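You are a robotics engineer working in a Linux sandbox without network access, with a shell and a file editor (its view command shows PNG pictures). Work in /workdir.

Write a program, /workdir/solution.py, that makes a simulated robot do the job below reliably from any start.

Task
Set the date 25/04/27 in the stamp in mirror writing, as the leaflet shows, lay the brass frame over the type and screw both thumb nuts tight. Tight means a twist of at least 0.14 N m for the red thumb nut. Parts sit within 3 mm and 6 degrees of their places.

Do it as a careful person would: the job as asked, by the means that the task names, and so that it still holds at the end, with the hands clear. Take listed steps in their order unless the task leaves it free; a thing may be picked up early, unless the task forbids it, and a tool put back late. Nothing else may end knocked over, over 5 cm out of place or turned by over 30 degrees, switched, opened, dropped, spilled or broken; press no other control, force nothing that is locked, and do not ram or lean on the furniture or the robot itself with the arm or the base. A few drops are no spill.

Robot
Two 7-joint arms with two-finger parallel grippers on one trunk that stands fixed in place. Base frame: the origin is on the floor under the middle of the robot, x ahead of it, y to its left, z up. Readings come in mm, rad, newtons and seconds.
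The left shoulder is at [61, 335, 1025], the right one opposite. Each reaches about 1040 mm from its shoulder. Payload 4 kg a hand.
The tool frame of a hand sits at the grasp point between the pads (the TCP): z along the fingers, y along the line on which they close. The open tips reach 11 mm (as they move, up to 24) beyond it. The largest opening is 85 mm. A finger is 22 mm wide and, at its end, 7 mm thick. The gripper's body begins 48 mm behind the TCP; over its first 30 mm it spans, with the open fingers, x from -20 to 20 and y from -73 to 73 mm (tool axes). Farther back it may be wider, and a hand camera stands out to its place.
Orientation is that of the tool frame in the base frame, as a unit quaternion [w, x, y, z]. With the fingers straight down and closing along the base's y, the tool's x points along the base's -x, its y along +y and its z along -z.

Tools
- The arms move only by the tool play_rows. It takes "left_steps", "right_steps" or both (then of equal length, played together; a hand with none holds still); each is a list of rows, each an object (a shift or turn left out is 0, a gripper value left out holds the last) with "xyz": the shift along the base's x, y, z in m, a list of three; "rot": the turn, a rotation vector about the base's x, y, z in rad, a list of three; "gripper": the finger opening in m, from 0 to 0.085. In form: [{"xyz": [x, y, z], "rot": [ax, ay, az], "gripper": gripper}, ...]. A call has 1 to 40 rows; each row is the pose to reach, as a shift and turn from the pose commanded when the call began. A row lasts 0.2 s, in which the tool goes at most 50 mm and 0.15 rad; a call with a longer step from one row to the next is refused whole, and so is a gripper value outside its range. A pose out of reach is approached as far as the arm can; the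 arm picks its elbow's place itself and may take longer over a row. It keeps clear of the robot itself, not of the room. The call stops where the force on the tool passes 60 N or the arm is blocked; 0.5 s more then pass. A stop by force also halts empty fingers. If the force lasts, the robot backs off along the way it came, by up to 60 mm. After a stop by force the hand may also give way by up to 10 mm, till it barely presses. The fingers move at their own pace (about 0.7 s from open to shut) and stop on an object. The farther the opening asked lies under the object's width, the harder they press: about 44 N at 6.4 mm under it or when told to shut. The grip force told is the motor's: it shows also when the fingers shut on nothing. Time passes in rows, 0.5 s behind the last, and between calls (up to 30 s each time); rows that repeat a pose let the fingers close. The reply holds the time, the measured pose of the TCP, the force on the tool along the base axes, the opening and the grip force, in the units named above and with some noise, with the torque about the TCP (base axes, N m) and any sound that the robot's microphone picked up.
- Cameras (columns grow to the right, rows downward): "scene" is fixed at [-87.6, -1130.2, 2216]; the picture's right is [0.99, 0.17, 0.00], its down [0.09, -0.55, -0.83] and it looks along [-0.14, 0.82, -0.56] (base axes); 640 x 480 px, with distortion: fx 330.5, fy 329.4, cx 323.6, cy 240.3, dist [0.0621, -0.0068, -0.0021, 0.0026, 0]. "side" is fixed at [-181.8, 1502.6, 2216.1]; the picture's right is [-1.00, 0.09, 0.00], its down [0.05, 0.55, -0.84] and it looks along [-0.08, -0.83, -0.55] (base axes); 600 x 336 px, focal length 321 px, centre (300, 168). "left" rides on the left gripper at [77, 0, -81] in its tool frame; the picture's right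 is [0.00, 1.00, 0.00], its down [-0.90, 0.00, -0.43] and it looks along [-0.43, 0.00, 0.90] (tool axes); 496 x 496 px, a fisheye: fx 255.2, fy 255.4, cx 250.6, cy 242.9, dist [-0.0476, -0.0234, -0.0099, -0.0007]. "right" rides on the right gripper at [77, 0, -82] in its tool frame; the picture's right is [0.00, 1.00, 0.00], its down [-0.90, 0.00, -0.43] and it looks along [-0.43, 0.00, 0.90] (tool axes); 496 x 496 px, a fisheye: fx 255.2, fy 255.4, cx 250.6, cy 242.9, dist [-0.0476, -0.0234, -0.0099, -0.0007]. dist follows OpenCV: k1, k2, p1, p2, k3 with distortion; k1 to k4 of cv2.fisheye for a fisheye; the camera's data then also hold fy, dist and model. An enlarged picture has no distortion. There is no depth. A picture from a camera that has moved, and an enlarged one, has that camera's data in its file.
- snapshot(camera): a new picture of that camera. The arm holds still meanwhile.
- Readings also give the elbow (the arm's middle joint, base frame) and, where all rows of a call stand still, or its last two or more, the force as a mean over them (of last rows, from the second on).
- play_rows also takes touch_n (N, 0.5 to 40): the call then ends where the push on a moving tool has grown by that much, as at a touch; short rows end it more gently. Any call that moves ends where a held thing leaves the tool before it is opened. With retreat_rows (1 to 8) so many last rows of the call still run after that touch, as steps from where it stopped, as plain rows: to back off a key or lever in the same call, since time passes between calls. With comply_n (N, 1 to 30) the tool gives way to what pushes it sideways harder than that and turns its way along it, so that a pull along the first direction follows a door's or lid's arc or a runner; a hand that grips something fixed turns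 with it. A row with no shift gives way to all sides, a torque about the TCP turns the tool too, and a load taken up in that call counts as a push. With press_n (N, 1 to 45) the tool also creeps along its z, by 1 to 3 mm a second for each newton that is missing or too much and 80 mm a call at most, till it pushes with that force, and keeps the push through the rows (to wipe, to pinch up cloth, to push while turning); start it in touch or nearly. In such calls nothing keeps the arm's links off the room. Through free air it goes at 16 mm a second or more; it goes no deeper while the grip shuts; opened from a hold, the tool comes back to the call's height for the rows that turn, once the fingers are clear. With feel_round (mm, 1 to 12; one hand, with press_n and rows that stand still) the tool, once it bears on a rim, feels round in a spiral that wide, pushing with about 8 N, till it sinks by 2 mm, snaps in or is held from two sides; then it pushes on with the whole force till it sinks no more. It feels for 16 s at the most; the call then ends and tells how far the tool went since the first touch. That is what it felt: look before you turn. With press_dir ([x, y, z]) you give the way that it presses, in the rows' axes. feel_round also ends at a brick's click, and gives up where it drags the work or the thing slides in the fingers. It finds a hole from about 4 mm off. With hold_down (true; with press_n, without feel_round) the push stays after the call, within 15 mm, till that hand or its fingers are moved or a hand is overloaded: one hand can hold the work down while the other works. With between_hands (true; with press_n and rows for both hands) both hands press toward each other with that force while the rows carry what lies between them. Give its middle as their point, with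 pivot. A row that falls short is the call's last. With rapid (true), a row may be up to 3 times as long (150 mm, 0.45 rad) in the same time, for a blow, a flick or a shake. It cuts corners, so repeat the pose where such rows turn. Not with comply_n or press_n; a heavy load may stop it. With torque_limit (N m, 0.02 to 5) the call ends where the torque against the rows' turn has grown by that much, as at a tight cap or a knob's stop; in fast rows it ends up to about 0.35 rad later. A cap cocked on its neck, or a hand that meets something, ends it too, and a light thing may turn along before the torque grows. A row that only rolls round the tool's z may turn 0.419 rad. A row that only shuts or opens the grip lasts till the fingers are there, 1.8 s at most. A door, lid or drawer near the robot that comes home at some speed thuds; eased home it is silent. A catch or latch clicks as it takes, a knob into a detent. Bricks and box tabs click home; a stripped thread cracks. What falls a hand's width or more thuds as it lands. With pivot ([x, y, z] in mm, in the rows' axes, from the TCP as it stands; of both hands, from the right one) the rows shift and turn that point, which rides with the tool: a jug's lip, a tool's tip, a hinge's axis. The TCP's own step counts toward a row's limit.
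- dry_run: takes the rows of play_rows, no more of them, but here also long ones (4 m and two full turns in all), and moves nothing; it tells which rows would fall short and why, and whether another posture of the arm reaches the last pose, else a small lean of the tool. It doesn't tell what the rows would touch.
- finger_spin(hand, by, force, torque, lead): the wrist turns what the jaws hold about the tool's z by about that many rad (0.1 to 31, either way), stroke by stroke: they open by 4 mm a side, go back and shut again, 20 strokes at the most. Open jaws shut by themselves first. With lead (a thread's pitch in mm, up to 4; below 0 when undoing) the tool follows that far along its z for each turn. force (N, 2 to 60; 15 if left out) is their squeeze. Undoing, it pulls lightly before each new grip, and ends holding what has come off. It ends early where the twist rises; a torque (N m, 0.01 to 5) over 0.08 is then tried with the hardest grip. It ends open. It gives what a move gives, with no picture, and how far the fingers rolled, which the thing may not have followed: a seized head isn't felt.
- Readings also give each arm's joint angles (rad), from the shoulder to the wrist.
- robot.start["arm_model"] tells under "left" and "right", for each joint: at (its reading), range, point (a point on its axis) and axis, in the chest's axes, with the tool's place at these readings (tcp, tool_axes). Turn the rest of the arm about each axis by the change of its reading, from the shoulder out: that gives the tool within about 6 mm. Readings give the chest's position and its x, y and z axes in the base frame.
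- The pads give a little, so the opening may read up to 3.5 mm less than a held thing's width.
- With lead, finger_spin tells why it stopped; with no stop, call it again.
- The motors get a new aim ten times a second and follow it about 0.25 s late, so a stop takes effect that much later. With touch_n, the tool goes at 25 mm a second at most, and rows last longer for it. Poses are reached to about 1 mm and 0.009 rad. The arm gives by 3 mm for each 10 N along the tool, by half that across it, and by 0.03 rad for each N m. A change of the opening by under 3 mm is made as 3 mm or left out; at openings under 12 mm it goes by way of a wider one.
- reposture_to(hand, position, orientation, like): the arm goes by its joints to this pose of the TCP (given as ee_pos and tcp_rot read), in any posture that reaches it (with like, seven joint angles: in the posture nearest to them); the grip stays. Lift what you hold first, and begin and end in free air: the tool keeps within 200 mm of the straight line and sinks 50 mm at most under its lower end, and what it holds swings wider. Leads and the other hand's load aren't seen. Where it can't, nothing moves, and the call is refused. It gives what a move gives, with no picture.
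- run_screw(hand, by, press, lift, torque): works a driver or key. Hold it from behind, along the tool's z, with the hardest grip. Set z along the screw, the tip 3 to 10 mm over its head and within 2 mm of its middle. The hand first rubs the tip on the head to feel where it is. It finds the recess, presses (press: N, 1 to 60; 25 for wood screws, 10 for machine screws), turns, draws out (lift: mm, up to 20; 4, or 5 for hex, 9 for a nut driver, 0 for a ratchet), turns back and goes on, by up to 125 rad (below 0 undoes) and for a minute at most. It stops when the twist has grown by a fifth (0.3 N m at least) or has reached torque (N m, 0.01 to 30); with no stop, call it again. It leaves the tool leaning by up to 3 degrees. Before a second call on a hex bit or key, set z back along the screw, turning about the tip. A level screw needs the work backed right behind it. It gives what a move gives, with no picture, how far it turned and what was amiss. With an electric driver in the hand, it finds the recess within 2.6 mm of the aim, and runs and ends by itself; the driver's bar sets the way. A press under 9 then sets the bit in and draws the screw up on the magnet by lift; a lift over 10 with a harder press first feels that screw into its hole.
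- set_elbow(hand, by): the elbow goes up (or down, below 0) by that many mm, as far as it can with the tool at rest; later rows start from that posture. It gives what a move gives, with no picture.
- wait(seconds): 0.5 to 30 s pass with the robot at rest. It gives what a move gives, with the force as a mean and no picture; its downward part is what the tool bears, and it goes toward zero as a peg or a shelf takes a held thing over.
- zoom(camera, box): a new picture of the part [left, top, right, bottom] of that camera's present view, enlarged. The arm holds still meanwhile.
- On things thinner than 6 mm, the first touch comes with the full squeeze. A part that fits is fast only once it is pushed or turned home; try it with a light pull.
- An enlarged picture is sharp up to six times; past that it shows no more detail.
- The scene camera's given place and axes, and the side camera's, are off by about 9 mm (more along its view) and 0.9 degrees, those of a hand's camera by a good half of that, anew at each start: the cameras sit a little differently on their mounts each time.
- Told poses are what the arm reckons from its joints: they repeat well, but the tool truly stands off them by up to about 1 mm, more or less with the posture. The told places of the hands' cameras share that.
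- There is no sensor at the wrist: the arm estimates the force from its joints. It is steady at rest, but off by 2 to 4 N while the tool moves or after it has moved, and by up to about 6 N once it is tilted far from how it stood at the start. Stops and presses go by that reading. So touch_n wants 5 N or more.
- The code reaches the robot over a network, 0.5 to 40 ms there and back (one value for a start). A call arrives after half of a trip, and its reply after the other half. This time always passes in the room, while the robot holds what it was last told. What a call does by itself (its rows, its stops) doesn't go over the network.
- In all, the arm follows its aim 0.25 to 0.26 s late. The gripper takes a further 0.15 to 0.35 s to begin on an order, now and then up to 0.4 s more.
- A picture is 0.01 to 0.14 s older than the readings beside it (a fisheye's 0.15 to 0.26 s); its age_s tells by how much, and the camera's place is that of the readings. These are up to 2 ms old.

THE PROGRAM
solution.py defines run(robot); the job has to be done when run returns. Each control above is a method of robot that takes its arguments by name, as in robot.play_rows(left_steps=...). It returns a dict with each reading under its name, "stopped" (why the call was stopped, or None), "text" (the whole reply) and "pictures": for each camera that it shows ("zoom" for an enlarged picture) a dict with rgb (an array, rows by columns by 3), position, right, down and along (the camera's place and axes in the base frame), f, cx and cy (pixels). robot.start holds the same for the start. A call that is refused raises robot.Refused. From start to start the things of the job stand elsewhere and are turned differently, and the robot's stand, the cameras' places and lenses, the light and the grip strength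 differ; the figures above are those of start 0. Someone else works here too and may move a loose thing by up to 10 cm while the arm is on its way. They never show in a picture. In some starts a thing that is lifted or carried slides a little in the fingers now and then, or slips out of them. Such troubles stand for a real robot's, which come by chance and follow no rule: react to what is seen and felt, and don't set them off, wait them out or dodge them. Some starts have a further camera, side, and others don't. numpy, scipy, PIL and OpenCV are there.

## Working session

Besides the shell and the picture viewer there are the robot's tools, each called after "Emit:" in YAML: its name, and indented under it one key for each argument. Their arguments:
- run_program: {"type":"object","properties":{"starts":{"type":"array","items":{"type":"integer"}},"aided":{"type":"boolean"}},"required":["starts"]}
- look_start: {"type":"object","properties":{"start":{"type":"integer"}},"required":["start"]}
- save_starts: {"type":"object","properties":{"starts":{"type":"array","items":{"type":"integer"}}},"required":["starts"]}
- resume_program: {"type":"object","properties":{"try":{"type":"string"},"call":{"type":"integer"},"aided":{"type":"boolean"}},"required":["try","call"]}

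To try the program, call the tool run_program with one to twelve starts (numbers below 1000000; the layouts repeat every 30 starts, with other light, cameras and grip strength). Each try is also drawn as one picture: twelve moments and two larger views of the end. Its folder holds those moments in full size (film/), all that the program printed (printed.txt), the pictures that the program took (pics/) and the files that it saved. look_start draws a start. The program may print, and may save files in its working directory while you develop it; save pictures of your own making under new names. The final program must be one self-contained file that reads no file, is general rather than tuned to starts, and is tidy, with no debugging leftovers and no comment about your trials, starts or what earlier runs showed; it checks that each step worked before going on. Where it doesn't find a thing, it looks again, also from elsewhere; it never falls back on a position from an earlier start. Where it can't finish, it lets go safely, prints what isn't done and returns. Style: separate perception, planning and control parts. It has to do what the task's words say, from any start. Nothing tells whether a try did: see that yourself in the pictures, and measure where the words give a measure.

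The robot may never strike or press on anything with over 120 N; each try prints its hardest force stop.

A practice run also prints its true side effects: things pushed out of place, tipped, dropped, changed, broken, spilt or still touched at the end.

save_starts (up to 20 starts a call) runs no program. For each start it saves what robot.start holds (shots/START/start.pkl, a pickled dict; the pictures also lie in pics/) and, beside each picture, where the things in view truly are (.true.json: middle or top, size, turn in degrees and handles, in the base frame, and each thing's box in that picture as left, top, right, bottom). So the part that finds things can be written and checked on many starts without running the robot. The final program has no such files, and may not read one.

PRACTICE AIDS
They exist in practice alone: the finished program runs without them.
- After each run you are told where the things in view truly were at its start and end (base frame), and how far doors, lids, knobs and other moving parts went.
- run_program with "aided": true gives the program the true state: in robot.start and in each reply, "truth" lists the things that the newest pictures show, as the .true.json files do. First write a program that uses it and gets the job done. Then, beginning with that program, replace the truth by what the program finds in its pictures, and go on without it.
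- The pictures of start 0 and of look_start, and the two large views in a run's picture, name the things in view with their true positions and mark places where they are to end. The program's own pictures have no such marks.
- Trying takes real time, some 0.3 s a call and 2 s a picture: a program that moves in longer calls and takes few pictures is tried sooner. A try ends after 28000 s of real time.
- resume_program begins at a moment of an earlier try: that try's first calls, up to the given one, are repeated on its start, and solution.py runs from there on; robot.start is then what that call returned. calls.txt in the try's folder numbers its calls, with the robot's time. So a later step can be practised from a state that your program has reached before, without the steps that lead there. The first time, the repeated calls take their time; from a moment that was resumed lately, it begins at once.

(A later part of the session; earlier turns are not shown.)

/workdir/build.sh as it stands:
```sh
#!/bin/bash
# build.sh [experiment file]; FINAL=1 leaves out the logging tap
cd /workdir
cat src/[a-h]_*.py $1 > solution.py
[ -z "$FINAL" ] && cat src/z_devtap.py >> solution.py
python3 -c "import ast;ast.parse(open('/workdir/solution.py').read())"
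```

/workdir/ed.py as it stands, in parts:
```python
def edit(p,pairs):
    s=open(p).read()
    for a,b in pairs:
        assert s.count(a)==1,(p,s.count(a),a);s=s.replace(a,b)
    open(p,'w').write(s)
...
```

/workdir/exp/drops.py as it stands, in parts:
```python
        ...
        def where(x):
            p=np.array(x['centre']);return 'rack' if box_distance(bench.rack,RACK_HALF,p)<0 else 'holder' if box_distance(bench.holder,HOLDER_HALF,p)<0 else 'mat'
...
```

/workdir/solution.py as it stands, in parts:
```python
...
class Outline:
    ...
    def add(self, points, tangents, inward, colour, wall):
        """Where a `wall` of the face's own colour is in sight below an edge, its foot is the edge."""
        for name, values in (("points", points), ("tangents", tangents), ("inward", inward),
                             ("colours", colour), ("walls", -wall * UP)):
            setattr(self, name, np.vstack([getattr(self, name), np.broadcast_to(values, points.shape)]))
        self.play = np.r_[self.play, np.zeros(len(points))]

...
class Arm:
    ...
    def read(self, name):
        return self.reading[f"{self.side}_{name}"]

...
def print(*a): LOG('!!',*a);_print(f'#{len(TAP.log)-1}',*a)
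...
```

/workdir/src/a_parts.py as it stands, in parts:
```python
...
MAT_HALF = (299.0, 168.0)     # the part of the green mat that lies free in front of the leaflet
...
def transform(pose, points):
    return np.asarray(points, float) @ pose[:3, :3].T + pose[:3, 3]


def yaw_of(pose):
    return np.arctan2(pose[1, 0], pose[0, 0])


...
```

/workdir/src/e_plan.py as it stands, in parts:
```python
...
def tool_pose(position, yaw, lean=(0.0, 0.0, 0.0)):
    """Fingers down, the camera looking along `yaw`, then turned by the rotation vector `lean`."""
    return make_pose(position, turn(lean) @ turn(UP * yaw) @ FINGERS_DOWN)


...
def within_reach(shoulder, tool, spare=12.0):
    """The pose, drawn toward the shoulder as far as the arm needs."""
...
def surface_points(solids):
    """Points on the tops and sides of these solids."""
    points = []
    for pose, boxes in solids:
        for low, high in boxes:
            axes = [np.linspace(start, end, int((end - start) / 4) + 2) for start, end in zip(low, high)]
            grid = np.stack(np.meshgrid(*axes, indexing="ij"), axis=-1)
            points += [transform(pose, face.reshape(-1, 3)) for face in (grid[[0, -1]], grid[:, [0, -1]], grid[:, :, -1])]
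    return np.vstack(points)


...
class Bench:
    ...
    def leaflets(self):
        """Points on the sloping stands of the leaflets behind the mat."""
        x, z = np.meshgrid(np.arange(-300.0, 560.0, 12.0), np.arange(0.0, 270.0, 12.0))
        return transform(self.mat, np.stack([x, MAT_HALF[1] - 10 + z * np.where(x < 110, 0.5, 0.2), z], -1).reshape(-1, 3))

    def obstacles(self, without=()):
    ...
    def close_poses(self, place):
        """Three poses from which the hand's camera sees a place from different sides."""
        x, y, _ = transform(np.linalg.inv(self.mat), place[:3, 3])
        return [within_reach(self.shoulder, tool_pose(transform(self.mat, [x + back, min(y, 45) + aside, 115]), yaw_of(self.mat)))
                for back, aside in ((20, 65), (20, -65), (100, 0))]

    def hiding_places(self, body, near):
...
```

View /workdir/runs/025_start13/film.png

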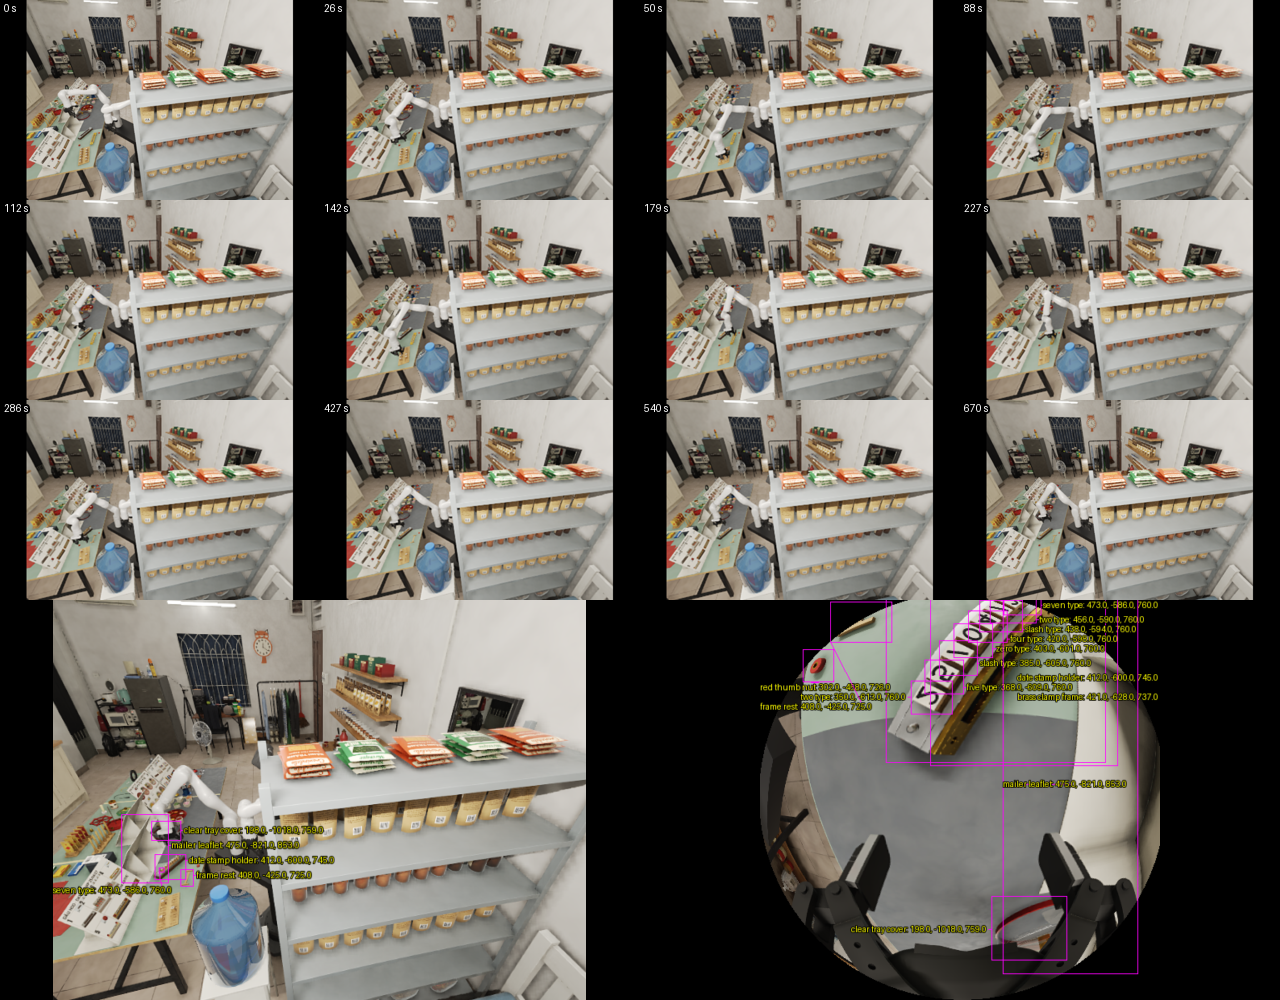

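```bash
cd /workdir && grep -v "zoom\|snapshot" runs/025_start13/log.txt | cut -c1-260 | sed -n 1,70p; ls runs/025_start13/pics | head -60
```

```text
> do []
> put_down []
> look_round []
  #1 t=286.2 play_rows {'right_steps': 15} p=[594.0, -254.1, 930.7] F=[-0.3, -0.1, 0.6] T=[-0.04, -0.01, -0.16] w=85.3 g=0.1 j=[-0.01, 0.66, -0.27, 1.32, 0.18, 1.18, 0.51] 
  #3 t=288.2 play_rows {'right_steps': 7} p=[459.8, -387.7, 931.0] F=[0.4, 1.5, 0.1] T=[-0.24, 0.08, -0.19] w=85.3 g=0.1 j=[-0.36, 0.37, -0.28, 1.81, 0.12, 0.97, 0.81] 
  #5 t=290.1 play_rows {'right_steps': 7} p=[324.5, -521.1, 930.7] F=[1.6, 1.9, 0.0] T=[-0.27, 0.21, -0.11] w=85.3 g=0.1 j=[-0.78, 0.21, -0.18, 2.05, 0.05, 0.9, 1.36] 
> find_stamp []
> look_at_holder []
  #7 t=297.2 play_rows {'right_steps': 14} p=[562.9, -140.7, 839.3] F=[-0.1, -0.5, 0.9] T=[0.06, -0.04, -0.15] w=85.3 g=0.2 j=[0.21, 0.76, -0.25, 1.46, 0.22, 0.95, 0.22] 
    fit0 STAMP [ 553.45 -137.6   754.59   -0.      0.   -140.17] d [ 5.11 -8.84 -0.03 -0.    0.   -3.33] q=0.09 n=362
    fit1 STAMP [ 551.84 -136.33  754.53   -0.      0.   -139.28] d [ 0.42 -2.   -0.06 -0.    0.    0.89] q=0.08 n=362
> look_at_holder []
  #9 t=301.7 play_rows {'right_steps': 18} p=[316.2, -722.9, 839.9] F=[1.1, 1.6, -1.1] T=[-0.3, 0.1, -0.21] w=85.3 g=0.1 j=[-1.18, 0.64, -0.28, 1.72, 0.24, 0.82, 1.54] 
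    fit2 STAMP [ 314.17 -714.26  754.64    0.     -0.   -135.48] d [-4.26 -7.41  0.02  0.   -0.    1.35] q=0.01 n=362
    fit3 STAMP [ 311.46 -714.41  754.64    0.      0.   -135.66] d [ 2.03 -1.79  0.   -0.    0.   -0.18] q=0.02 n=362
> look_at_holder []
  #11 t=303.8 play_rows {'right_steps': 6} p=[412.0, -599.2, 839.7] F=[0.0, 2.1, -0.8] T=[-0.41, 0.06, -0.18] w=85.3 g=0.0 j=[-0.74, 0.58, -0.13, 1.81, 0.11, 0.76, 0.78] 
    fit4 STAMP [ 411.57 -599.46  754.6    -0.      0.   -167.45] d [ 0.21  0.06 -0.02  0.    0.   -0.12] q=0.65 n=362
    fit5 STAMP [ 411.55 -599.47  754.58   -0.      0.   -167.44] d [ 0.02 -0.   -0.02  0.    0.    0.02] q=0.66 n=362
< find_stamp True
> bring_holder_near []
> next_step []
> lay_frame []
> recover []
> examine []
  #13 t=314.9 play_rows {'right_steps': 6} p=[412.0, -674.3, 836.2] F=[0.5, 2.4, -0.1] T=[-0.34, 0.1, -0.02] w=85.3 g=0.1 j=[-0.95, 0.69, -0.28, 1.63, 0.24, 0.86, 1.36] 
  #15 t=316.7 play_rows {'right_steps': 6} p=[320.6, -580.9, 835.9] F=[0.4, 0.6, 0.1] T=[0.02, 0.13, -0.13] w=85.3 g=0.1 j=[-0.99, 0.47, -0.3, 2.08, 0.23, 0.62, 1.32] 
  #17 t=318.3 play_rows {'right_steps': 5} p=[309.2, -683.8, 835.8] F=[0.2, 1.7, 0.0] T=[-0.32, -0.03, -0.05] w=85.3 g=0.1 j=[-1.16, 0.59, -0.29, 1.85, 0.24, 0.74, 1.52] 
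> examine []
  #19 t=327.4 play_rows {'right_steps': 6} p=[435.0, -650.9, 835.9] F=[-0.1, 1.3, 0.5] T=[-0.32, -0.16, -0.15] w=85.3 g=0.0 j=[-0.88, 0.69, -0.27, 1.63, 0.23, 0.85, 1.3] 
  #21 t=329.1 play_rows {'right_steps': 6} p=[343.4, -558.3, 835.8] F=[1.4, 0.5, -0.1] T=[-0.08, 0.04, -0.15] w=85.3 g=0.2 j=[-0.9, 0.48, -0.29, 2.07, 0.22, 0.62, 1.23] 
  #23 t=330.7 play_rows {'right_steps': 5} p=[331.7, -661.6, 835.5] F=[-0.4, 0.1, 0.4] T=[0.13, -0.09, -0.14] w=85.3 g=0.0 j=[-1.08, 0.58, -0.28, 1.86, 0.23, 0.73, 1.45] 
!! Putting the frame right.
> pick_stray []
  #25 t=353.4 play_rows {'right_steps': 26} p=[396.9, -638.6, 848.5] F=[0.5, -2.1, 2.0] T=[0.03, 0.14, -0.02] w=46.4 g=0.0 j=[-0.93, 0.71, 0.18, 1.66, -0.65, 1.11, -0.57] 
  #26 t=356.8 play_rows {'right_steps': 14} p=[424.6, -628.9, 810.8] F=[-0.4, -1.2, -0.9] T=[0.25, -0.18, -0.05] w=46.4 g=0.0 j=[-0.89, 0.91, 0.34, 1.59, -0.92, 1.3, -1.52] 
  #27 t=358.7 play_rows {'right_steps': 7, 'touch_n': 14.0} p=[435.8, -613.3, 788.3] F=[1.3, -2.0, 1.7] T=[0.04, 0.08, 0.19] w=46.4 g=0.0 j=[-0.86, 0.94, 0.32, 1.62, -0.96, 1.24, -1.5] 
  #28 t=360.2 play_rows {'right_steps': 1} p=[437.6, -613.6, 793.8] F=[0.4, 0.2, 8.6] T=[0.01, -0.14, -0.06] w=9.9 g=22.4 j=[-0.86, 0.93, 0.32, 1.62, -0.95, 1.25, -1.51] 
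  #29 t=362.0 play_rows {'right_steps': 1} p=[437.8, -613.8, 793.0] F=[0.8, -1.0, -0.6] T=[-0.11, -0.11, 0.04] w=46.4 g=0.1 j=[-0.86, 0.93, 0.32, 1.62, -0.96, 1.25, -1.5] 
!! Looking again: the fingers shut to 9.9 mm instead of on the frame.
> put_down []
> look_round []
  #30 t=367.9 play_rows {'right_steps': 27} p=[553.6, -414.6, 907.2] F=[0.3, -0.6, -1.0] T=[0.03, -0.05, -0.13] w=85.3 g=0.0 j=[-0.35, 0.54, -0.08, 1.63, -0.2, 0.91, -0.0] 
  #31 t=370.8 play_rows {'right_steps': 12} p=[601.2, -331.7, 930.5] F=[0.7, 1.1, 0.0] T=[-0.19, 0.11, 0.0] w=85.3 g=0.0 j=[-0.16, 0.66, -0.27, 1.32, 0.18, 1.18, 0.65] 
  #33 t=372.8 play_rows {'right_steps': 7} p=[466.1, -465.3, 930.7] F=[1.5, 0.8, 1.1] T=[-0.2, 0.28, -0.15] w=85.3 g=0.1 j=[-0.52, 0.42, -0.28, 1.74, 0.13, 1.0, 0.98] 
  #35 t=374.8 play_rows {'right_steps': 7} p=[330.8, -598.4, 931.3] F=[1.0, 1.3, -0.9] T=[-0.25, 0.12, -0.21] w=85.3 g=0.0 j=[-0.95, 0.32, -0.21, 1.89, 0.08, 0.95, 1.48] 
> find_stamp []
> look_at_holder []
  #37 t=382.6 play_rows {'right_steps': 17} p=[355.3, -698.1, 839.8] F=[0.0, 0.9, -1.5] T=[-0.16, -0.12, -0.25] w=85.3 g=0.0 j=[-0.71, 0.63, 0.29, 1.72, -0.23, 0.83, -0.17] 
    fit6 STAMP [ 357.9  -706.7   754.52    0.      0.    105.76] d [-9.08 -0.11 -0.07  0.    0.   -1.1 ] q=0.17 n=362
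    fit7 STAMP [ 358.01 -706.91  754.51    0.      0.    105.71] d [-0.23 -0.05 -0.01  0.   -0.   -0.05] q=0.14 n=362
> look_at_holder []
  #39 t=387.3 play_rows {'right_steps': 19} p=[344.1, -754.2, 839.3] F=[1.5, 0.5, 0.7] T=[-0.05, 0.22, -0.12] w=85.3 g=0.0 j=[-1.19, 0.72, -0.34, 1.56, 0.28, 0.91, 1.81] 
    fit8 STAMP [ 346.15 -751.05  754.57   -0.     -0.   -115.77] d [-3.99 -0.05 -0.02 -0.   -0.    3.49] q=0.04 n=362
    fit9 STAMP [ 344.1  -751.68  754.58    0.      0.   -115.  ] d [ 1.46 -1.58  0.02  0.    0.    0.77] q=0.04 n=362
> look_at_holder []
  #41 t=390.1 play_rows {'right_steps': 9} p=[411.7, -599.6, 839.6] F=[-0.3, 0.5, 0.4] T=[-0.13, -0.07, -0.05] w=85.3 g=0.0 j=[-0.73, 0.58, -0.11, 1.82, 0.09, 0.75, 0.79] 
    fit10 STAMP [ 411.6  -599.94  754.77   -0.      0.   -167.5 ] d [ 0.06  0.47  0.18  0.    0.   -0.06] q=0.93 n=362
    fit11 STAMP [ 411.49 -599.95  754.67   -0.      0.   -167.49] d [ 0.1  -0.02 -0.1   0.    0.    0.01] q=0.93 n=362
< find_stamp True
> bring_holder_near []
> next_step []
> lay_frame []
> recover []
> examine []
  #43 t=397.4 play_rows {'right_steps': 7} p=[458.3, -627.5, 835.4] F=[-1.1, 1.0, 0.5] T=[-0.28, -0.17, -0.18] w=85.3 g=0.0 j=[-0.8, 0.7, -0.26, 1.61, 0.22, 0.86, 1.25] 
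  #45 t=399.2 play_rows {'right_steps': 6} p=[367.4, -535.3, 836.2] F=[0.9, 0.3, 0.4] T=[-0.03, -0.06, -0.21] w=85.3 g=0.0 j=[-0.79, 0.48, -0.27, 2.05, 0.21, 0.64, 1.17] 
  #47 t=400.7 play_rows {'right_steps': 5} p=[355.6, -637.7, 836.0] F=[0.2, 1.4, -0.7] T=[-0.25, -0.16, 0.01] w=85.3 g=0.0 j=[-0.99, 0.58, -0.26, 1.86, 0.22, 0.74, 1.39] 
> examine []
  #49 t=412.0 play_rows {'right_steps': 5} p=[442.4, -643.1, 836.2] F=[-0.8, 0.8, 1.4] T=[-0.05, -0.26, -0.21] w=85.3 g=0.0 j=[-0.85, 0.69, -0.26, 1.63, 0.21, 0.86, 1.29] 
217_zoom.json
217_zoom.png
220_right.json
220_right.png
222_right.json
222_right.png
224_right.json
224_right.png
226_zoom.json
226_zoom.png
229_zoom.json
229_zoom.png
231_zoom.json
231_zoom.png
233_zoom.json
233_zoom.png
235_zoom.json
235_zoom.png
238_zoom.json
238_zoom.png
240_zoom.json
240_zoom.png
242_zoom.json
242_zoom.png
244_zoom.json
244_zoom.png
253_right.json
253_right.png
256_right.json
256_right.png
258_right.json
258_right.png
260_zoom.json
260_zoom.png
262_zoom.json
262_zoom.png
264_zoom.json
264_zoom.png
267_zoom.json
267_zoom.png
269_zoom.json
269_zoom.png
271_zoom.json
271_zoom.png
273_zoom.json
273_zoom.png
275_zoom.json
275_zoom.png
277_zoom.json
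277_zoom.png
280_zoom.json
280_zoom.png
282_zoom.json
282_zoom.png
284_zoom.json
284_zoom.png
286_zoom.json
286_zoom.png
288_zoom.json
288_zoom.png
```

```bash
cd /workdir && FINAL=1 ./build.sh && awk 'length>120{print FILENAME": "FNR": "length}' src/[a-g]_*.py; python3 -m pyflakes solution.py 2>&1 | head; python3 - <<'EOF'
import ast,re
src=open('solution.py').read();t=ast.parse(src)
names=set()
for n in ast.walk(t):
    if isinstance(n,(ast.FunctionDef,ast.ClassDef)): names.add(n.name)
for n in t.body:
    if isinstance(n,ast.Assign):
        for x in ast.walk(n):
            if isinstance(x,ast.Name) and isinstance(x.ctx,ast.Store): names.add(x.id)
for n in sorted(names):
    c=len(re.findall(r'\b'+n+r'\b',src))
    if c<2: print('unused',n)
# unused locals/args
for f in ast.walk(t):
    if isinstance(f,ast.FunctionDef):
        st={x.id for x in ast.walk(f) if isinstance(x,ast.Name) and isinstance(x.ctx,ast.Store)}|{a.arg for a in f.args.args}
        ld={x.id for x in ast.walk(f) if isinstance(x,ast.Name) and isinstance(x.ctx,ast.Load)}
        u=st-ld-{'_'}
        if u: print(f.name,u)
attrs={x.attr for x in ast.walk(t) if isinstance(x,ast.Attribute) and isinstance(x.ctx,ast.Store)}
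lds={x.attr for x in ast.walk(t) if isinstance(x,ast.Attribute) and isinstance(x.ctx,ast.Load)}
print(attrs-lds)
EOF
cat ed.py; wc -l solution.py
```

```text
src/e_plan.py: 240: 122
src/e_plan.py: 309: 123
src/e_plan.py: 448: 130
python3.13: No module named pyflakes
set()
def edit(p,pairs):
    s=open(p).read()
    for a,b in pairs:
        assert s.count(a)==1,(p,s.count(a),a);s=s.replace(a,b)
    open(p,'w').write(s)
def between(p,a,b,new):
    s=open(p).read();i=s.index(a);j=s.index(b,i);open(p,'w').write(s[:i]+new+s[j:])
2137 solution.py
```

```bash
cd /workdir && python3 - <<'EOF'
from ed import *
edit('src/e_plan.py',[
("""            points += [transform(pose, face.reshape(-1, 3)) for face in (grid[[0, -1]], grid[:, [0, -1]], grid[:, :, -1])]
""","""            faces = grid[[0, -1]], grid[:, [0, -1]], grid[:, :, -1]
            points += [transform(pose, face.reshape(-1, 3)) for face in faces]
"""),
("""        return transform(self.mat, np.stack([x, MAT_HALF[1] - 10 + z * np.where(x < 110, 0.5, 0.2), z], -1).reshape(-1, 3))
""","""        y = MAT_HALF[1] - 10 + z * np.where(x < 110, 0.5, 0.2)
        return transform(self.mat, np.stack([x, y, z], axis=-1).reshape(-1, 3))
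"""),
("""        return [within_reach(self.shoulder, tool_pose(transform(self.mat, [x + back, min(y, 45) + aside, 115]), yaw_of(self.mat)))
                for back, aside in ((20, 65), (20, -65), (100, 0))]
""","""        spots = [(x + back, min(y, 45) + aside, 115) for back, aside in ((20, 65), (20, -65), (100, 0))]
        return [within_reach(self.shoulder, tool_pose(spot, yaw_of(self.mat))) for spot in transform(self.mat, spots)]
"""),
])
EOF
./build.sh; awk 'length>120{print FILENAME": "FNR": "length}' src/[a-g]_*.py
```

```text
(no output)
```

Emit:
run_program:
  starts: [90,91,92,93,94,95,96,97,98,99]

```text
start 90: the program ran to its end; ended at 950 s after 491 calls; force stops 0; side effects: none; picture: runs/026_start90/film.png
truly, at the start (base frame, mm): date stamp holder middle [760.0, 163.0, 745.0], turned 92.0 degrees; zero type middle [686.0, 389.0, 744.0], turned -93.0 degrees; two type middle [682.0, 313.0, 744.0], turned -93.0 degrees; two type middle [680.0, 275.0, 744.0], turned -93.0 degrees; four type middle [676.0, 199.0, 744.0], turned -93.0 degrees; five type middle [630.0, 392.0, 744.0], turned -93.0 degrees; seven type middle [628.0, 354.0, 744.0], turned -93.0 degrees; slash type middle [624.0, 278.0, 744.0], turned -93.0 degrees; slash type middle [622.0, 240.0, 744.0], turned -93.0 degrees; brass clamp frame middle [613.0, 49.0, 732.0], turned -99.0 degrees; red thumb nut middle [767.0, 330.0, 726.0], turned -19.0 degrees; red thumb nut middle [819.0, 0.0, 726.0], turned 159.0 degrees; eight type middle [626.0, 316.0, 744.0], turned -93.0 degrees; one type middle [684.0, 351.0, 744.0], turned -93.0 degrees; type rack middle [653.0, 295.0, 726.0], turned -93.0 degrees; frame rest middle [613.0, 49.0, 725.0], turned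 -99.0 degrees
truly, at the end (base frame, mm): date stamp holder middle [747.0, 173.0, 745.0], turned 79.0 degrees; zero type middle [746.0, 164.0, 760.0], turned -101.0 degrees; two type middle [735.0, 111.0, 760.0], turned -101.0 degrees; two type middle [756.0, 217.0, 760.0], turned -101.0 degrees; four type middle [749.0, 182.0, 760.0], turned -101.0 degrees; five type middle [739.0, 128.0, 760.0], turned -101.0 degrees; seven type middle [759.0, 234.0, 760.0], turned -101.0 degrees; slash type middle [752.0, 200.0, 760.0], turned -101.0 degrees; slash type middle [742.0, 146.0, 760.0], turned -101.0 degrees; brass clamp frame middle [748.0, 173.0, 758.0], turned -101.0 degrees; red thumb nut middle [764.0, 260.0, 767.0], turned -6.0 degrees; red thumb nut middle [730.0, 86.0, 767.0], turned 118.0 degrees; frame rest middle [613.0, 49.0, 725.0], turned -99.0 degrees; three type middle [678.0, 237.0, 744.0], turned -93.0 degrees; type rack middle [652.0, 295.0, 726.0], turned -93.0 degrees; eight type middle [626.0, 316.0, 744.0], turned -93.0 degrees

start 91: the program ran to its end; ended at 1017 s after 523 calls; force stops 0; side effects: none; picture: runs/026_start91/film.png
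truly, at the start (base frame, mm): date stamp holder middle [790.0, 337.0, 745.0], turned -110.0 degrees; zero type middle [668.0, 449.0, 744.0], turned -89.0 degrees; two type middle [669.0, 373.0, 744.0], turned -89.0 degrees; two type middle [670.0, 335.0, 744.0], turned -89.0 degrees; four type middle [671.0, 259.0, 744.0], turned -89.0 degrees; five type middle [612.0, 448.0, 744.0], turned -89.0 degrees; seven type middle [612.0, 410.0, 744.0], turned -89.0 degrees; slash type middle [614.0, 334.0, 744.0], turned -89.0 degrees; slash type middle [614.0, 296.0, 744.0], turned -89.0 degrees; brass clamp frame middle [643.0, 62.0, 732.0], turned -103.0 degrees; red thumb nut middle [797.0, 83.0, 726.0], turned 154.0 degrees; red thumb nut middle [574.0, 60.0, 726.0], turned -157.0 degrees; one type middle [668.0, 411.0, 744.0], turned -89.0 degrees; eight type middle [613.0, 372.0, 744.0], turned -89.0 degrees; type rack middle [641.0, 353.0, 726.0], turned -89.0 degrees; drinking water tap middle [270.0, 515.0, 807.0], turned to 0.0 degrees (shut 0.0, open 25.0)
truly, at the end (base frame, mm): date stamp holder middle [758.0, 330.0, 745.0], turned -99.0 degrees; zero type middle [757.0, 321.0, 760.0], turned -99.0 degrees; two type middle [749.0, 268.0, 760.0], turned -99.0 degrees; two type middle [766.0, 374.0, 760.0], turned -99.0 degrees; four type middle [760.0, 339.0, 760.0], turned -99.0 degrees; five type middle [752.0, 286.0, 760.0], turned -99.0 degrees; seven type middle [768.0, 392.0, 760.0], turned -99.0 degrees; slash type middle [763.0, 356.0, 760.0], turned -99.0 degrees; slash type middle [754.0, 303.0, 760.0], turned -99.0 degrees; brass clamp frame middle [759.0, 331.0, 758.0], turned -99.0 degrees; red thumb nut middle [744.0, 242.0, 767.0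], turned 54.0 degrees; red thumb nut middle [772.0, 418.0, 767.0], turned -65.0 degrees; three type middle [670.0, 296.0, 744.0], turned -89.0 degrees; frame rest middle [643.0, 62.0, 725.0], turned -103.0 degrees; type rack middle [641.0, 353.0, 726.0], turned -89.0 degrees; one type middle [668.0, 410.0, 744.0], turned -89.0 degrees
truly, parts that move: drinking water tap turns from 0 (shut) to 25 (open) degrees: 0 at the start, 0 to 0 on the way, 0 at the end

start 92: the program ran to its end; ended at 1017 s after 531 calls; force stops 0; side effects: none; picture: runs/026_start92/film.png
truly, at the start (base frame, mm): date stamp holder middle [783.0, 199.0, 745.0], turned -73.0 degrees; zero type middle [688.0, 377.0, 744.0], turned -91.0 degrees; two type middle [687.0, 301.0, 744.0], turned -91.0 degrees; two type middle [686.0, 263.0, 744.0], turned -91.0 degrees; four type middle [685.0, 187.0, 744.0], turned -91.0 degrees; five type middle [632.0, 378.0, 744.0], turned -91.0 degrees; seven type middle [632.0, 340.0, 744.0], turned -91.0 degrees; slash type middle [630.0, 264.0, 744.0], turned -91.0 degrees; slash type middle [630.0, 226.0, 744.0], turned -91.0 degrees; brass clamp frame middle [685.0, -33.0, 732.0], turned -89.0 degrees; red thumb nut middle [799.0, 11.0, 726.0], turned 54.0 degrees; red thumb nut middle [591.0, 43.0, 726.0], turned 111.0 degrees; eight type middle [631.0, 302.0, 744.0], turned -91.0 degrees; one type middle [688.0, 339.0, 744.0], turned -91.0 degrees; type rack middle [659.0, 282.0, 726.0], turned -91.0 degrees; drinking water tap middle [270.0, 465.0, 807.0], turned to 0.0 degrees (shut 0.0, open 25.0)
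truly, at the end (base frame, mm): date stamp holder middle [764.0, 239.0, 745.0], turned -98.0 degrees; zero type middle [763.0, 230.0, 760.0], turned -98.0 degrees; two type middle [771.0, 284.0, 760.0], turned -98.0 degrees; two type middle [756.0, 176.0, 760.0], turned -98.0 degrees; four type middle [766.0, 248.0, 760.0], turned -98.0 degrees; five type middle [758.0, 195.0, 760.0], turned -98.0 degrees; seven type middle [773.0, 302.0, 760.0], turned -98.0 degrees; slash type middle [761.0, 213.0, 760.0], turned -98.0 degrees; slash type middle [768.0, 266.0, 760.0], turned -98.0 degrees; brass clamp frame middle [764.0, 239.0, 758.0], turned -98.0 degrees; red thumb nut middle [752.0, 151.0, 767.0], turned 97.0 degrees; red thumb nut middle [777.0, 327.0, 767.0], turned 169.0 degrees; three type middle [686.0, 225.0, 744.0], turned -91.0 degrees; frame rest middle [685.0, -33.0, 725.0], turned -89.0 degrees; type rack middle [658.0, 282.0, 726.0], turned -91.0 degrees; eight type middle [631.0, 302.0, 744.0], turned -91.0 degrees
truly, parts that move: drinking water tap turns from 0 (shut) to 25 (open) degrees: 0 at the start, 0 to 0 on the way, 0 at the end

start 93: the program ran to its end; ended at 1034 s after 539 calls; force stops 0; side effects: none; picture: runs/026_start93/film.png
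truly, at the start (base frame, mm): date stamp holder middle [506.0, 515.0, 745.0], turned 132.0 degrees; zero type middle [229.0, 637.0, 744.0], turned -35.0 degrees; two type middle [291.0, 594.0, 744.0], turned -35.0 degrees; two type middle [322.0, 572.0, 744.0], turned -35.0 degrees; four type middle [384.0, 528.0, 744.0], turned -35.0 degrees; five type middle [197.0, 592.0, 744.0], turned -35.0 degrees; seven type middle [228.0, 570.0, 744.0], turned -35.0 degrees; slash type middle [290.0, 526.0, 744.0], turned -35.0 degrees; slash type middle [321.0, 504.0, 744.0], turned -35.0 degrees; brass clamp frame middle [528.0, 381.0, 732.0], turned -52.0 degrees; red thumb nut middle [596.0, 403.0, 726.0], turned 86.0 degrees; red thumb nut middle [420.0, 625.0, 726.0], turned -178.0 degrees; date stamp leaflet middle [565.0, 749.0, 853.0], turned -45.0 degrees; three type middle [353.0, 550.0, 744.0], turned -35.0 degrees; one type middle [260.0, 616.0, 744.0], turned -35.0 degrees; eight type middle [259.0, 548.0, 744.0], turned -35.0 degrees
truly, at the end (base frame, mm): date stamp holder middle [510.0, 515.0, 745.0], turned 133.0 degrees; zero type middle [516.0, 508.0, 760.0], turned -47.0 degrees; two type middle [479.0, 547.0, 760.0], turned -47.0 degrees; two type middle [553.0, 469.0, 760.0], turned -47.0 degrees; four type middle [504.0, 522.0, 760.0], turned -47.0 degrees; five type middle [541.0, 482.0, 760.0], turned -47.0 degrees; seven type middle [467.0, 561.0, 760.0], turned -46.0 degrees; slash type middle [492.0, 535.0, 760.0], turned -47.0 degrees; slash type middle [529.0, 495.0, 760.0], turned -47.0 degrees; brass clamp frame middle [509.0, 515.0, 758.0], turned -47.0 degrees; red thumb nut middle [571.0, 450.0, 767.0], turned 54.0 degrees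; red thumb nut middle [449.0, 580.0, 767.0], turned -170.0 degrees; three type middle [353.0, 550.0, 744.0], turned -35.0 degrees; frame rest middle [528.0, 381.0, 725.0], turned -52.0 degrees; eight type middle [259.0, 548.0, 744.0], turned -35.0 degrees; type rack middle [291.0, 560.0, 726.0], turned -35.0 degrees

start 94: the program ran to its end; ended at 926 s after 477 calls; force stops 0; side effects: none; picture: runs/026_start94/film.png
truly, at the start (base frame, mm): date stamp holder middle [634.0, 408.0, 745.0], turned -37.0 degrees; zero type middle [347.0, 731.0, 744.0], turned -45.0 degrees; two type middle [400.0, 677.0, 744.0], turned -45.0 degrees; two type middle [427.0, 650.0, 744.0], turned -45.0 degrees; four type middle [480.0, 596.0, 744.0], turned -45.0 degrees; five type middle [307.0, 692.0, 744.0], turned -45.0 degrees; seven type middle [334.0, 665.0, 744.0], turned -45.0 degrees; slash type middle [387.0, 611.0, 744.0], turned -45.0 degrees; slash type middle [414.0, 584.0, 744.0], turned -45.0 degrees; brass clamp frame middle [391.0, 422.0, 732.0], turned -55.0 degrees; red thumb nut middle [515.0, 306.0, 726.0], turned 70.0 degrees; red thumb nut middle [536.0, 508.0, 726.0], turned -148.0 degrees; date stamp leaflet middle [565.0, 749.0, 853.0], turned -45.0 degrees; three type middle [454.0, 623.0, 744.0], turned -45.0 degrees; eight type middle [361.0, 638.0, 744.0], turned -45.0 degrees; type rack middle [394.0, 644.0, 726.0], turned -45.0 degrees
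truly, at the end (base frame, mm): date stamp holder middle [641.0, 407.0, 745.0], turned -38.0 degrees; zero type middle [648.0, 401.0, 760.0], turned -39.0 degrees; two type middle [690.0, 367.0, 760.0], turned -38.0 degrees; two type middle [605.0, 434.0, 760.0], turned -38.0 degrees; four type middle [634.0, 412.0, 760.0], turned -39.0 degrees; five type middle [676.0, 378.0, 760.0], turned -39.0 degrees; seven type middle [591.0, 445.0, 760.0], turned -38.0 degrees; slash type middle [662.0, 389.0, 760.0], turned -39.0 degrees; slash type middle [620.0, 423.0, 760.0], turned -39.0 degrees; brass clamp frame middle [639.0, 406.0, 758.0], turned -38.0 degrees; red thumb nut middle [710.0, 351.0, 767.0], turned 10.0 degrees; red thumb nut middle [571.0, 462.0, 767.0], turned -170.0 degrees; frame rest middle [392.0, 422.0, 725.0], turned -55.0 degrees; three type middle [454.0, 623.0, 744.0], turned -46.0 degrees; eight type middle [360.0, 638.0, 744.0], turned -46.0 degrees; type rack middle [393.0, 644.0, 726.0], turned -46.0 degrees

start 95: the program ran to its end; ended at 1035 s after 532 calls; force stops 0; side effects: none; picture: runs/026_start95/film.png
truly, at the start (base frame, mm): date stamp holder middle [761.0, 277.0, 745.0], turned 76.0 degrees; zero type middle [630.0, 374.0, 744.0], turned -94.0 degrees; two type middle [625.0, 298.0, 744.0], turned -94.0 degrees; two type middle [622.0, 261.0, 744.0], turned -94.0 degrees; four type middle [616.0, 185.0, 744.0], turned -94.0 degrees; five type middle [575.0, 379.0, 744.0], turned -94.0 degrees; seven type middle [572.0, 341.0, 744.0], turned -94.0 degrees; slash type middle [566.0, 265.0, 744.0], turned -94.0 degrees; slash type middle [563.0, 227.0, 744.0], turned -94.0 degrees;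 brass clamp frame middle [554.0, 25.0, 732.0], turned -90.0 degrees; red thumb nut middle [693.0, -45.0, 726.0], turned 66.0 degrees; red thumb nut middle [684.0, 117.0, 726.0], turned -39.0 degrees; eight type middle [569.0, 303.0, 744.0], turned -94.0 degrees; frame rest middle [554.0, 25.0, 725.0], turned -90.0 degrees; one type middle [628.0, 336.0, 744.0], turned -94.0 degrees; drinking water tap middle [220.0, 465.0, 807.0], turned to 0.0 degrees (shut 0.0, open 25.0)
truly, at the end (base frame, mm): date stamp holder middle [752.0, 278.0, 745.0], turned 74.0 degrees; zero type middle [749.0, 269.0, 760.0], turned -106.0 degrees; two type middle [764.0, 321.0, 760.0], turned -106.0 degrees; two type middle [734.0, 217.0, 760.0], turned -106.0 degrees; four type middle [754.0, 286.0, 760.0], turned -106.0 degrees; five type middle [739.0, 235.0, 760.0], turned -106.0 degrees; seven type middle [768.0, 339.0, 760.0], turned -106.0 degrees; slash type middle [744.0, 252.0, 760.0], turned -106.0 degrees; slash type middle [759.0, 304.0, 760.0], turned -106.0 degrees; brass clamp frame middle [751.0, 279.0, 758.0], turned -106.0 degrees; red thumb nut middle [776.0, 363.0, 767.0], turned -16.0 degrees; red thumb nut middle [728.0, 192.0, 767.0], turned -134.0 degrees; three type middle [619.0, 223.0, 744.0], turned -94.0 degrees; frame rest middle [554.0, 25.0, 725.0], turned -90.0 degrees; type rack middle [595.0, 282.0, 726.0], turned -94.0 degrees; one type middle [628.0, 336.0, 744.0], turned -94.0 degrees
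truly, parts that move: drinking water tap turns from 0 (shut) to 25 (open) degrees: 0 at the start, 0 to 0 on the way, 0 at the end

start 96: the program ran to its end; ended at 933 s after 483 calls; force stops 0; side effects: none; picture: runs/026_start96/film.png
truly, at the start (base frame, mm): date stamp holder middle [739.0, -390.0, 745.0], turned 41.0 degrees; zero type middle [714.0, -243.0, 744.0], turned -135.0 degrees; two type middle [660.0, -297.0, 744.0], turned -135.0 degrees; two type middle [634.0, -324.0, 744.0], turned -135.0 degrees; four type middle [580.0, -378.0, 744.0], turned -135.0 degrees; five type middle [674.0, -203.0, 744.0], turned -135.0 degrees; seven type middle [648.0, -230.0, 744.0], turned -135.0 degrees; slash type middle [594.0, -284.0, 744.0], turned -135.0 degrees; slash type middle [567.0, -311.0, 744.0], turned -135.0 degrees; brass clamp frame middle [510.0, -516.0, 732.0], turned -167.0 degrees; red thumb nut middle [392.0, -424.0, 726.0], turned 113.0 degrees; red thumb nut middle [467.0, -393.0, 726.0], turned 87.0 degrees; drinking water tap middle [484.0, 103.0, 807.0], turned to 0.0 degrees (shut 0.0, open 25.0); frame rest middle [510.0, -516.0, 725.0], turned -167.0 degrees; mailer leaflet middle [510.0, -857.0, 853.0], turned 45.0 degrees; mango pouch middle [314.0, 384.0, 902.0], turned -43.0 degrees
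truly, at the end (base frame, mm): date stamp holder middle [707.0, -391.0, 745.0], turned 39.0 degrees; zero type middle [700.0, -396.0, 760.0], turned -141.0 degrees; two type middle [743.0, -362.0, 760.0], turned -141.0 degrees; two type middle [659.0, -431.0, 760.0], turned -141.0 degrees; four type middle [714.0, -385.0, 760.0], turned -141.0 degrees; five type middle [672.0, -419.0, 760.0], turned -141.0 degrees; seven type middle [757.0, -351.0, 760.0], turned -141.0 degrees; slash type middle [729.0, -374.0, 760.0], turned -141.0 degrees; slash type middle [687.0, -408.0, 760.0], turned -141.0 degrees; brass clamp frame middle [708.0, -391.0, 758.0], turned -141.0 degrees; red thumb nut middle [777.0, -335.0, 767.0], turned 145.0 degrees; red thumb nut middle [638.0, -447.0, 767.0], turned 122.0 degrees; frame rest middle [510.0, -516.0, 725.0], turned -167.0 degrees; three type middle [607.0, -351.0, 744.0], turned -135.0 degrees; type rack middle [627.0, -290.0, 726.0], turned -135.0 degrees; eight type middle [621.0, -257.0, 744.0], turned -135.0 degrees
truly, parts that move: drinking water tap turns from 0 (shut) to 25 (open) degrees: 0 at the start, 0 to 0 on the way, 0 at the end

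start 97: the program ran to its end; ended at 973 s after 499 calls; force stops 0; side effects: none; picture: runs/026_start97/film.png
truly, at the start (base frame, mm): date stamp holder middle [737.0, 178.0, 745.0], turned 85.0 degrees; zero type middle [662.0, 372.0, 744.0], turned -92.0 degrees; two type middle [660.0, 296.0, 744.0], turned -92.0 degrees; two type middle [658.0, 258.0, 744.0], turned -92.0 degrees; four type middle [656.0, 183.0, 744.0], turned -92.0 degrees; five type middle [606.0, 374.0, 744.0], turned -92.0 degrees; seven type middle [605.0, 336.0, 744.0], turned -92.0 degrees; slash type middle [602.0, 260.0, 744.0], turned -92.0 degrees; slash type middle [601.0, 222.0, 744.0], turned -92.0 degrees; brass clamp frame middle [656.0, -60.0, 732.0], turned -89.0 degrees; red thumb nut middle [572.0, 15.0, 726.0], turned -88.0 degrees; red thumb nut middle [600.0, 65.0, 726.0], turned 149.0 degrees; eight type middle [604.0, 298.0, 744.0], turned -92.0 degrees; one type middle [661.0, 334.0, 744.0], turned -92.0 degrees; type rack middle [631.0, 278.0, 726.0], turned -92.0 degrees; three type middle [657.0, 220.0, 744.0], turned -92.0 degrees
truly, at the end (base frame, mm): date stamp holder middle [744.0, 175.0, 745.0], turned 83.0 degrees; zero type middle [743.0, 166.0, 760.0], turned -97.0 degrees; two type middle [736.0, 112.0, 760.0], turned -97.0 degrees; two type middle [749.0, 219.0, 760.0], turned -97.0 degrees; four type middle [745.0, 183.0, 760.0], turned -98.0 degrees; five type middle [738.0, 130.0, 760.0], turned -97.0 degrees; seven type middle [752.0, 237.0, 760.0], turned -97.0 degrees; slash type middle [747.0, 201.0, 760.0], turned -97.0 degrees; slash type middle [740.0, 148.0, 760.0], turned -97.0 degrees; brass clamp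 frame middle [743.0, 175.0, 758.0], turned -97.0 degrees; red thumb nut middle [755.0, 263.0, 767.0], turned -11.0 degrees; red thumb nut middle [733.0, 86.0, 767.0], turned 74.0 degrees; three type middle [657.0, 220.0, 744.0], turned -92.0 degrees; type rack middle [631.0, 278.0, 726.0], turned -92.0 degrees; frame rest middle [656.0, -60.0, 725.0], turned -89.0 degrees; date stamp leaflet middle [929.0, 230.0, 853.0], turned -90.0 degrees

start 98: the program ran to its end; ended at 914 s after 464 calls; force stops 0; side effects: none; picture: runs/026_start98/film.png
truly, at the start (base frame, mm): date stamp holder middle [778.0, 143.0, 745.0], turned -84.0 degrees; zero type middle [689.0, 386.0, 744.0], turned -86.0 degrees; two type middle [694.0, 310.0, 744.0], turned -86.0 degrees; two type middle [696.0, 273.0, 744.0], turned -86.0 degrees; four type middle [701.0, 197.0, 744.0], turned -86.0 degrees; five type middle [633.0, 383.0, 744.0], turned -86.0 degrees; seven type middle [635.0, 345.0, 744.0], turned -86.0 degrees; slash type middle [640.0, 269.0, 744.0], turned -86.0 degrees; slash type middle [643.0, 231.0, 744.0], turned -86.0 degrees; brass clamp frame middle [610.0, 3.0, 732.0], turned -91.0 degrees; red thumb nut middle [782.0, 316.0, 726.0], turned 41.0 degrees; red thumb nut middle [712.0, 121.0, 726.0], turned 11.0 degrees; frame rest middle [610.0, 3.0, 725.0], turned -91.0 degrees; drinking water tap middle [270.0, 465.0, 807.0], turned to 0.0 degrees (shut 0.0, open 25.0); eight type middle [638.0, 307.0, 744.0], turned -86.0 degrees; one type middle [691.0, 348.0, 744.0], turned -86.0 degrees
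truly, at the end (base frame, mm): date stamp holder middle [767.0, 321.0, 745.0], turned -92.0 degrees; zero type middle [767.0, 311.0, 760.0], turned -92.0 degrees; two type middle [768.0, 366.0, 760.0], turned -92.0 degrees; two type middle [765.0, 258.0, 760.0], turned -92.0 degrees; four type middle [767.0, 330.0, 760.0], turned -92.0 degrees; five type middle [765.0, 276.0, 760.0], turned -92.0 degrees; seven type middle [769.0, 384.0, 760.0], turned -92.0 degrees; slash type middle [766.0, 294.0, 760.0], turned -92.0 degrees; slash type middle [768.0, 348.0, 760.0], turned -92.0 degrees; brass clamp frame middle [766.0, 321.0, 758.0], turned -92.0 degrees; red thumb nut middle [770.0, 410.0, 767.0], turned 167.0 degrees; red thumb nut middle [764.0, 232.0, 767.0], turned -88.0 degrees; three type middle [698.0, 235.0, 744.0], turned -86.0 degrees; frame rest middle [610.0, 3.0, 725.0], turned -91.0 degrees; eight type middle [638.0, 307.0, 744.0], turned -86.0 degrees; type rack middle [667.0, 290.0, 726.0], turned -86.0 degrees
truly, parts that move: drinking water tap turns from 0 (shut) to 25 (open) degrees: 0 at the start, 0 to 0 on the way, 0 at the end

start 99: the program ran to its end; ended at 974 s after 516 calls; force stops 0; side effects: none; picture: runs/026_start99/film.png
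truly, at the start (base frame, mm): date stamp holder middle [643.0, -431.0, 745.0], turned 26.0 degrees; zero type middle [685.0, -249.0, 744.0], turned -138.0 degrees; two type middle [629.0, -300.0, 744.0], turned -138.0 degrees; two type middle [601.0, -326.0, 744.0], turned -138.0 degrees; four type middle [545.0, -377.0, 744.0], turned -138.0 degrees; five type middle [647.0, -208.0, 744.0], turned -138.0 degrees; seven type middle [619.0, -233.0, 744.0], turned -138.0 degrees; slash type middle [563.0, -285.0, 744.0], turned -138.0 degrees; slash type middle [535.0, -310.0, 744.0], turned -138.0 degrees; brass clamp frame middle [398.0, -438.0, 732.0], turned -120.0 degrees; red thumb nut middle [517.0, -520.0, 726.0], turned -84.0 degrees; red thumb nut middle [495.0, -478.0, 726.0], turned -34.0 degrees; mailer leaflet middle [475.0, -821.0, 853.0], turned 45.0 degrees; frame rest middle [398.0, -438.0, 725.0], turned -120.0 degrees; drinking water tap middle [449.0, 138.0, 807.0], turned to 0.0 degrees (shut 0.0, open 25.0); three type middle [573.0, -352.0, 744.0], turned -138.0 degrees
truly, at the end (base frame, mm): date stamp holder middle [655.0, -427.0, 745.0], turned 23.0 degrees; zero type middle [647.0, -430.0, 760.0], turned -157.0 degrees; two type middle [696.0, -410.0, 760.0], turned -157.0 degrees; two type middle [597.0, -451.0, 760.0], turned -157.0 degrees; four type middle [663.0, -423.0, 760.0], turned -157.0 degrees; five type middle [613.0, -444.0, 760.0], turned -158.0 degrees; seven type middle [713.0, -403.0, 760.0], turned -157.0 degrees; slash type middle [680.0, -417.0, 760.0], turned -157.0 degrees; slash type middle [630.0, -437.0, 760.0], turned -158.0 degrees; brass clamp frame middle [655.0, -426.0, 758.0], turned -157.0 degrees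; red thumb nut middle [573.0, -461.0, 767.0], turned 48.0 degrees; red thumb nut middle [737.0, -393.0, 767.0], turned -48.0 degrees; three type middle [573.0, -352.0, 744.0], turned -138.0 degrees; frame rest middle [398.0, -438.0, 725.0], turned -120.0 degrees; eight type middle [591.0, -259.0, 744.0], turned -138.0 degrees; type rack middle [596.0, -293.0, 726.0], turned -138.0 degrees
truly, parts that move: drinking water tap turns from 0 (shut) to 25 (open) degrees: 0 at the start, 0 to 0 on the way, 0 at the end
```

```bash
cd /workdir && cat tw.sh; for s in 90 91 92 93 94 95 96 97 98 99; do echo "== $s: $(cat runs/026_start$s/printed.txt | tr '\n' ' ')"; python3 - <<EOF
import re
L=open('runs/026_start$s/log.txt').read().split('\n')
i=next(k for k,l in enumerate(L) if l.startswith('> tighten'))
end=None;out={1:[],-1:[]}
for l in L[i:]:
    m=re.match(r'> turn_flat \[(-?1)\]',l)
    if m: end=int(m[1]);out[end].append('|')
    m=re.match(r'< stroke \((?:np.float64\()?([-0-9.e]+)',l)
    if m: out[end].append(f'{float(m[1]):.2f}')
for e in out: print(e,' '.join(out[e][-14:]))
EOF
done
```

```text
#!/bin/bash
# tw.sh run : twists/pushes, gaps, holder yaw while tightening
python3 - "$@" <<'P'
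import re,sys
for run in sys.argv[1:]:
    L=open(f'runs/{run}/log.txt').read().split('\n');on=False;last='';o=run
    for l in L:
        if l.startswith('> tighten'): on=True
        if not on: continue
        l=re.sub(r'np.float64\(([^)]*)\)',r'\1',l)
        if 'STAMP' in l: last=l
        if l.startswith(('> screw_to','> turn_flat')): o+='\n '+l[11:]+' '
        if l.startswith('!!'): o+='\n'+l
        if l.startswith('< stroke'):
            v=eval(l[9:].replace('inf','99'));o+='%.2f/%+.0f '%v
        if l.startswith('< look_at_nut'): o+='[%.2f %.0f°] '%(float(l[14:]),float(re.search(r'\[([^]]*)\]',last).group(1).split()[-1]))
    print(o)
P
== 90: 
1 | 0.05 0.06 0.09 | 0.00 0.07 0.03 | 0.08 0.09 0.08 | 0.25
-1 0.03 0.00 | -0.01 -0.02 -0.01 | 0.02 0.02 0.06 | 0.13 0.20 0.26
== 91: 
1 0.00 0.02 0.05 | 0.06 0.05 0.02 | 0.05 0.07 0.07 | 0.18 0.21
-1 0.00 0.00 0.00 | 0.00 0.00 0.01 | -0.01 0.08 0.13 | 0.14 0.21
== 92: 
1 | 0.01 0.05 0.03 | 0.03 0.04 0.02 | 0.04 0.24
-1 0.01 0.00 0.02 0.05 0.03 | -0.04 0.06 0.09 0.09 0.11 0.15 | 0.24
== 93: 
1 0.07 | 0.11 0.06 0.07 0.08 0.04 0.06 | 0.12 0.13 0.08 0.19 0.21
-1 | 0.00 0.00 0.03 | 0.01 0.02 0.03 | -0.05 0.05 0.12 | 0.22
== 94: 
1 0.01 0.02 | 0.02 0.05 0.06 | 0.04 0.00 0.00 | 0.12 0.17 0.23
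-1 | 0.00 0.01 -0.01 | 0.04 0.03 0.01 | 0.08 0.08 0.13 | 0.24
== 95: 
1 0.06 | 0.01 0.04 0.07 | 0.09 0.12 0.16 | 0.08 -0.02 0.19 0.22
-1 0.00 | 0.00 0.14 0.10 | 0.03 0.00 0.14 0.18 0.00 0.00 | 0.33
== 96: 
1 | 0.03 0.05 0.04 | 0.05 0.06 0.08 | 0.12 0.20 -0.05 | 0.28
-1 -0.03 -0.02 0.00 | -0.07 0.00 0.00 | 0.04 0.04 0.09 | 0.11 0.22
== 97: 
1 0.03 0.03 0.06 | 0.01 0.04 0.05 | 0.06 0.09 0.03 | 0.12 0.28
-1 | 0.01 0.00 -0.03 | -0.02 0.02 -0.01 | 0.05 0.14 0.15 | 0.29
== 98: 
1 | 0.02 0.03 0.04 | 0.04 0.08 0.07 | 0.16 0.18 0.28
-1 -0.01 -0.01 0.00 | 0.00 -0.03 0.02 | 0.00 0.06 0.11 | 0.18 0.23
== 99: 
1 0.08 -0.01 | 0.07 0.03 0.05 | 0.04 0.08 0.10 | 0.14 0.20 0.21
-1 0.00 0.04 0.00 | 0.00 0.01 0.03 | 0.06 -0.08 0.09 | 0.16 0.22
```

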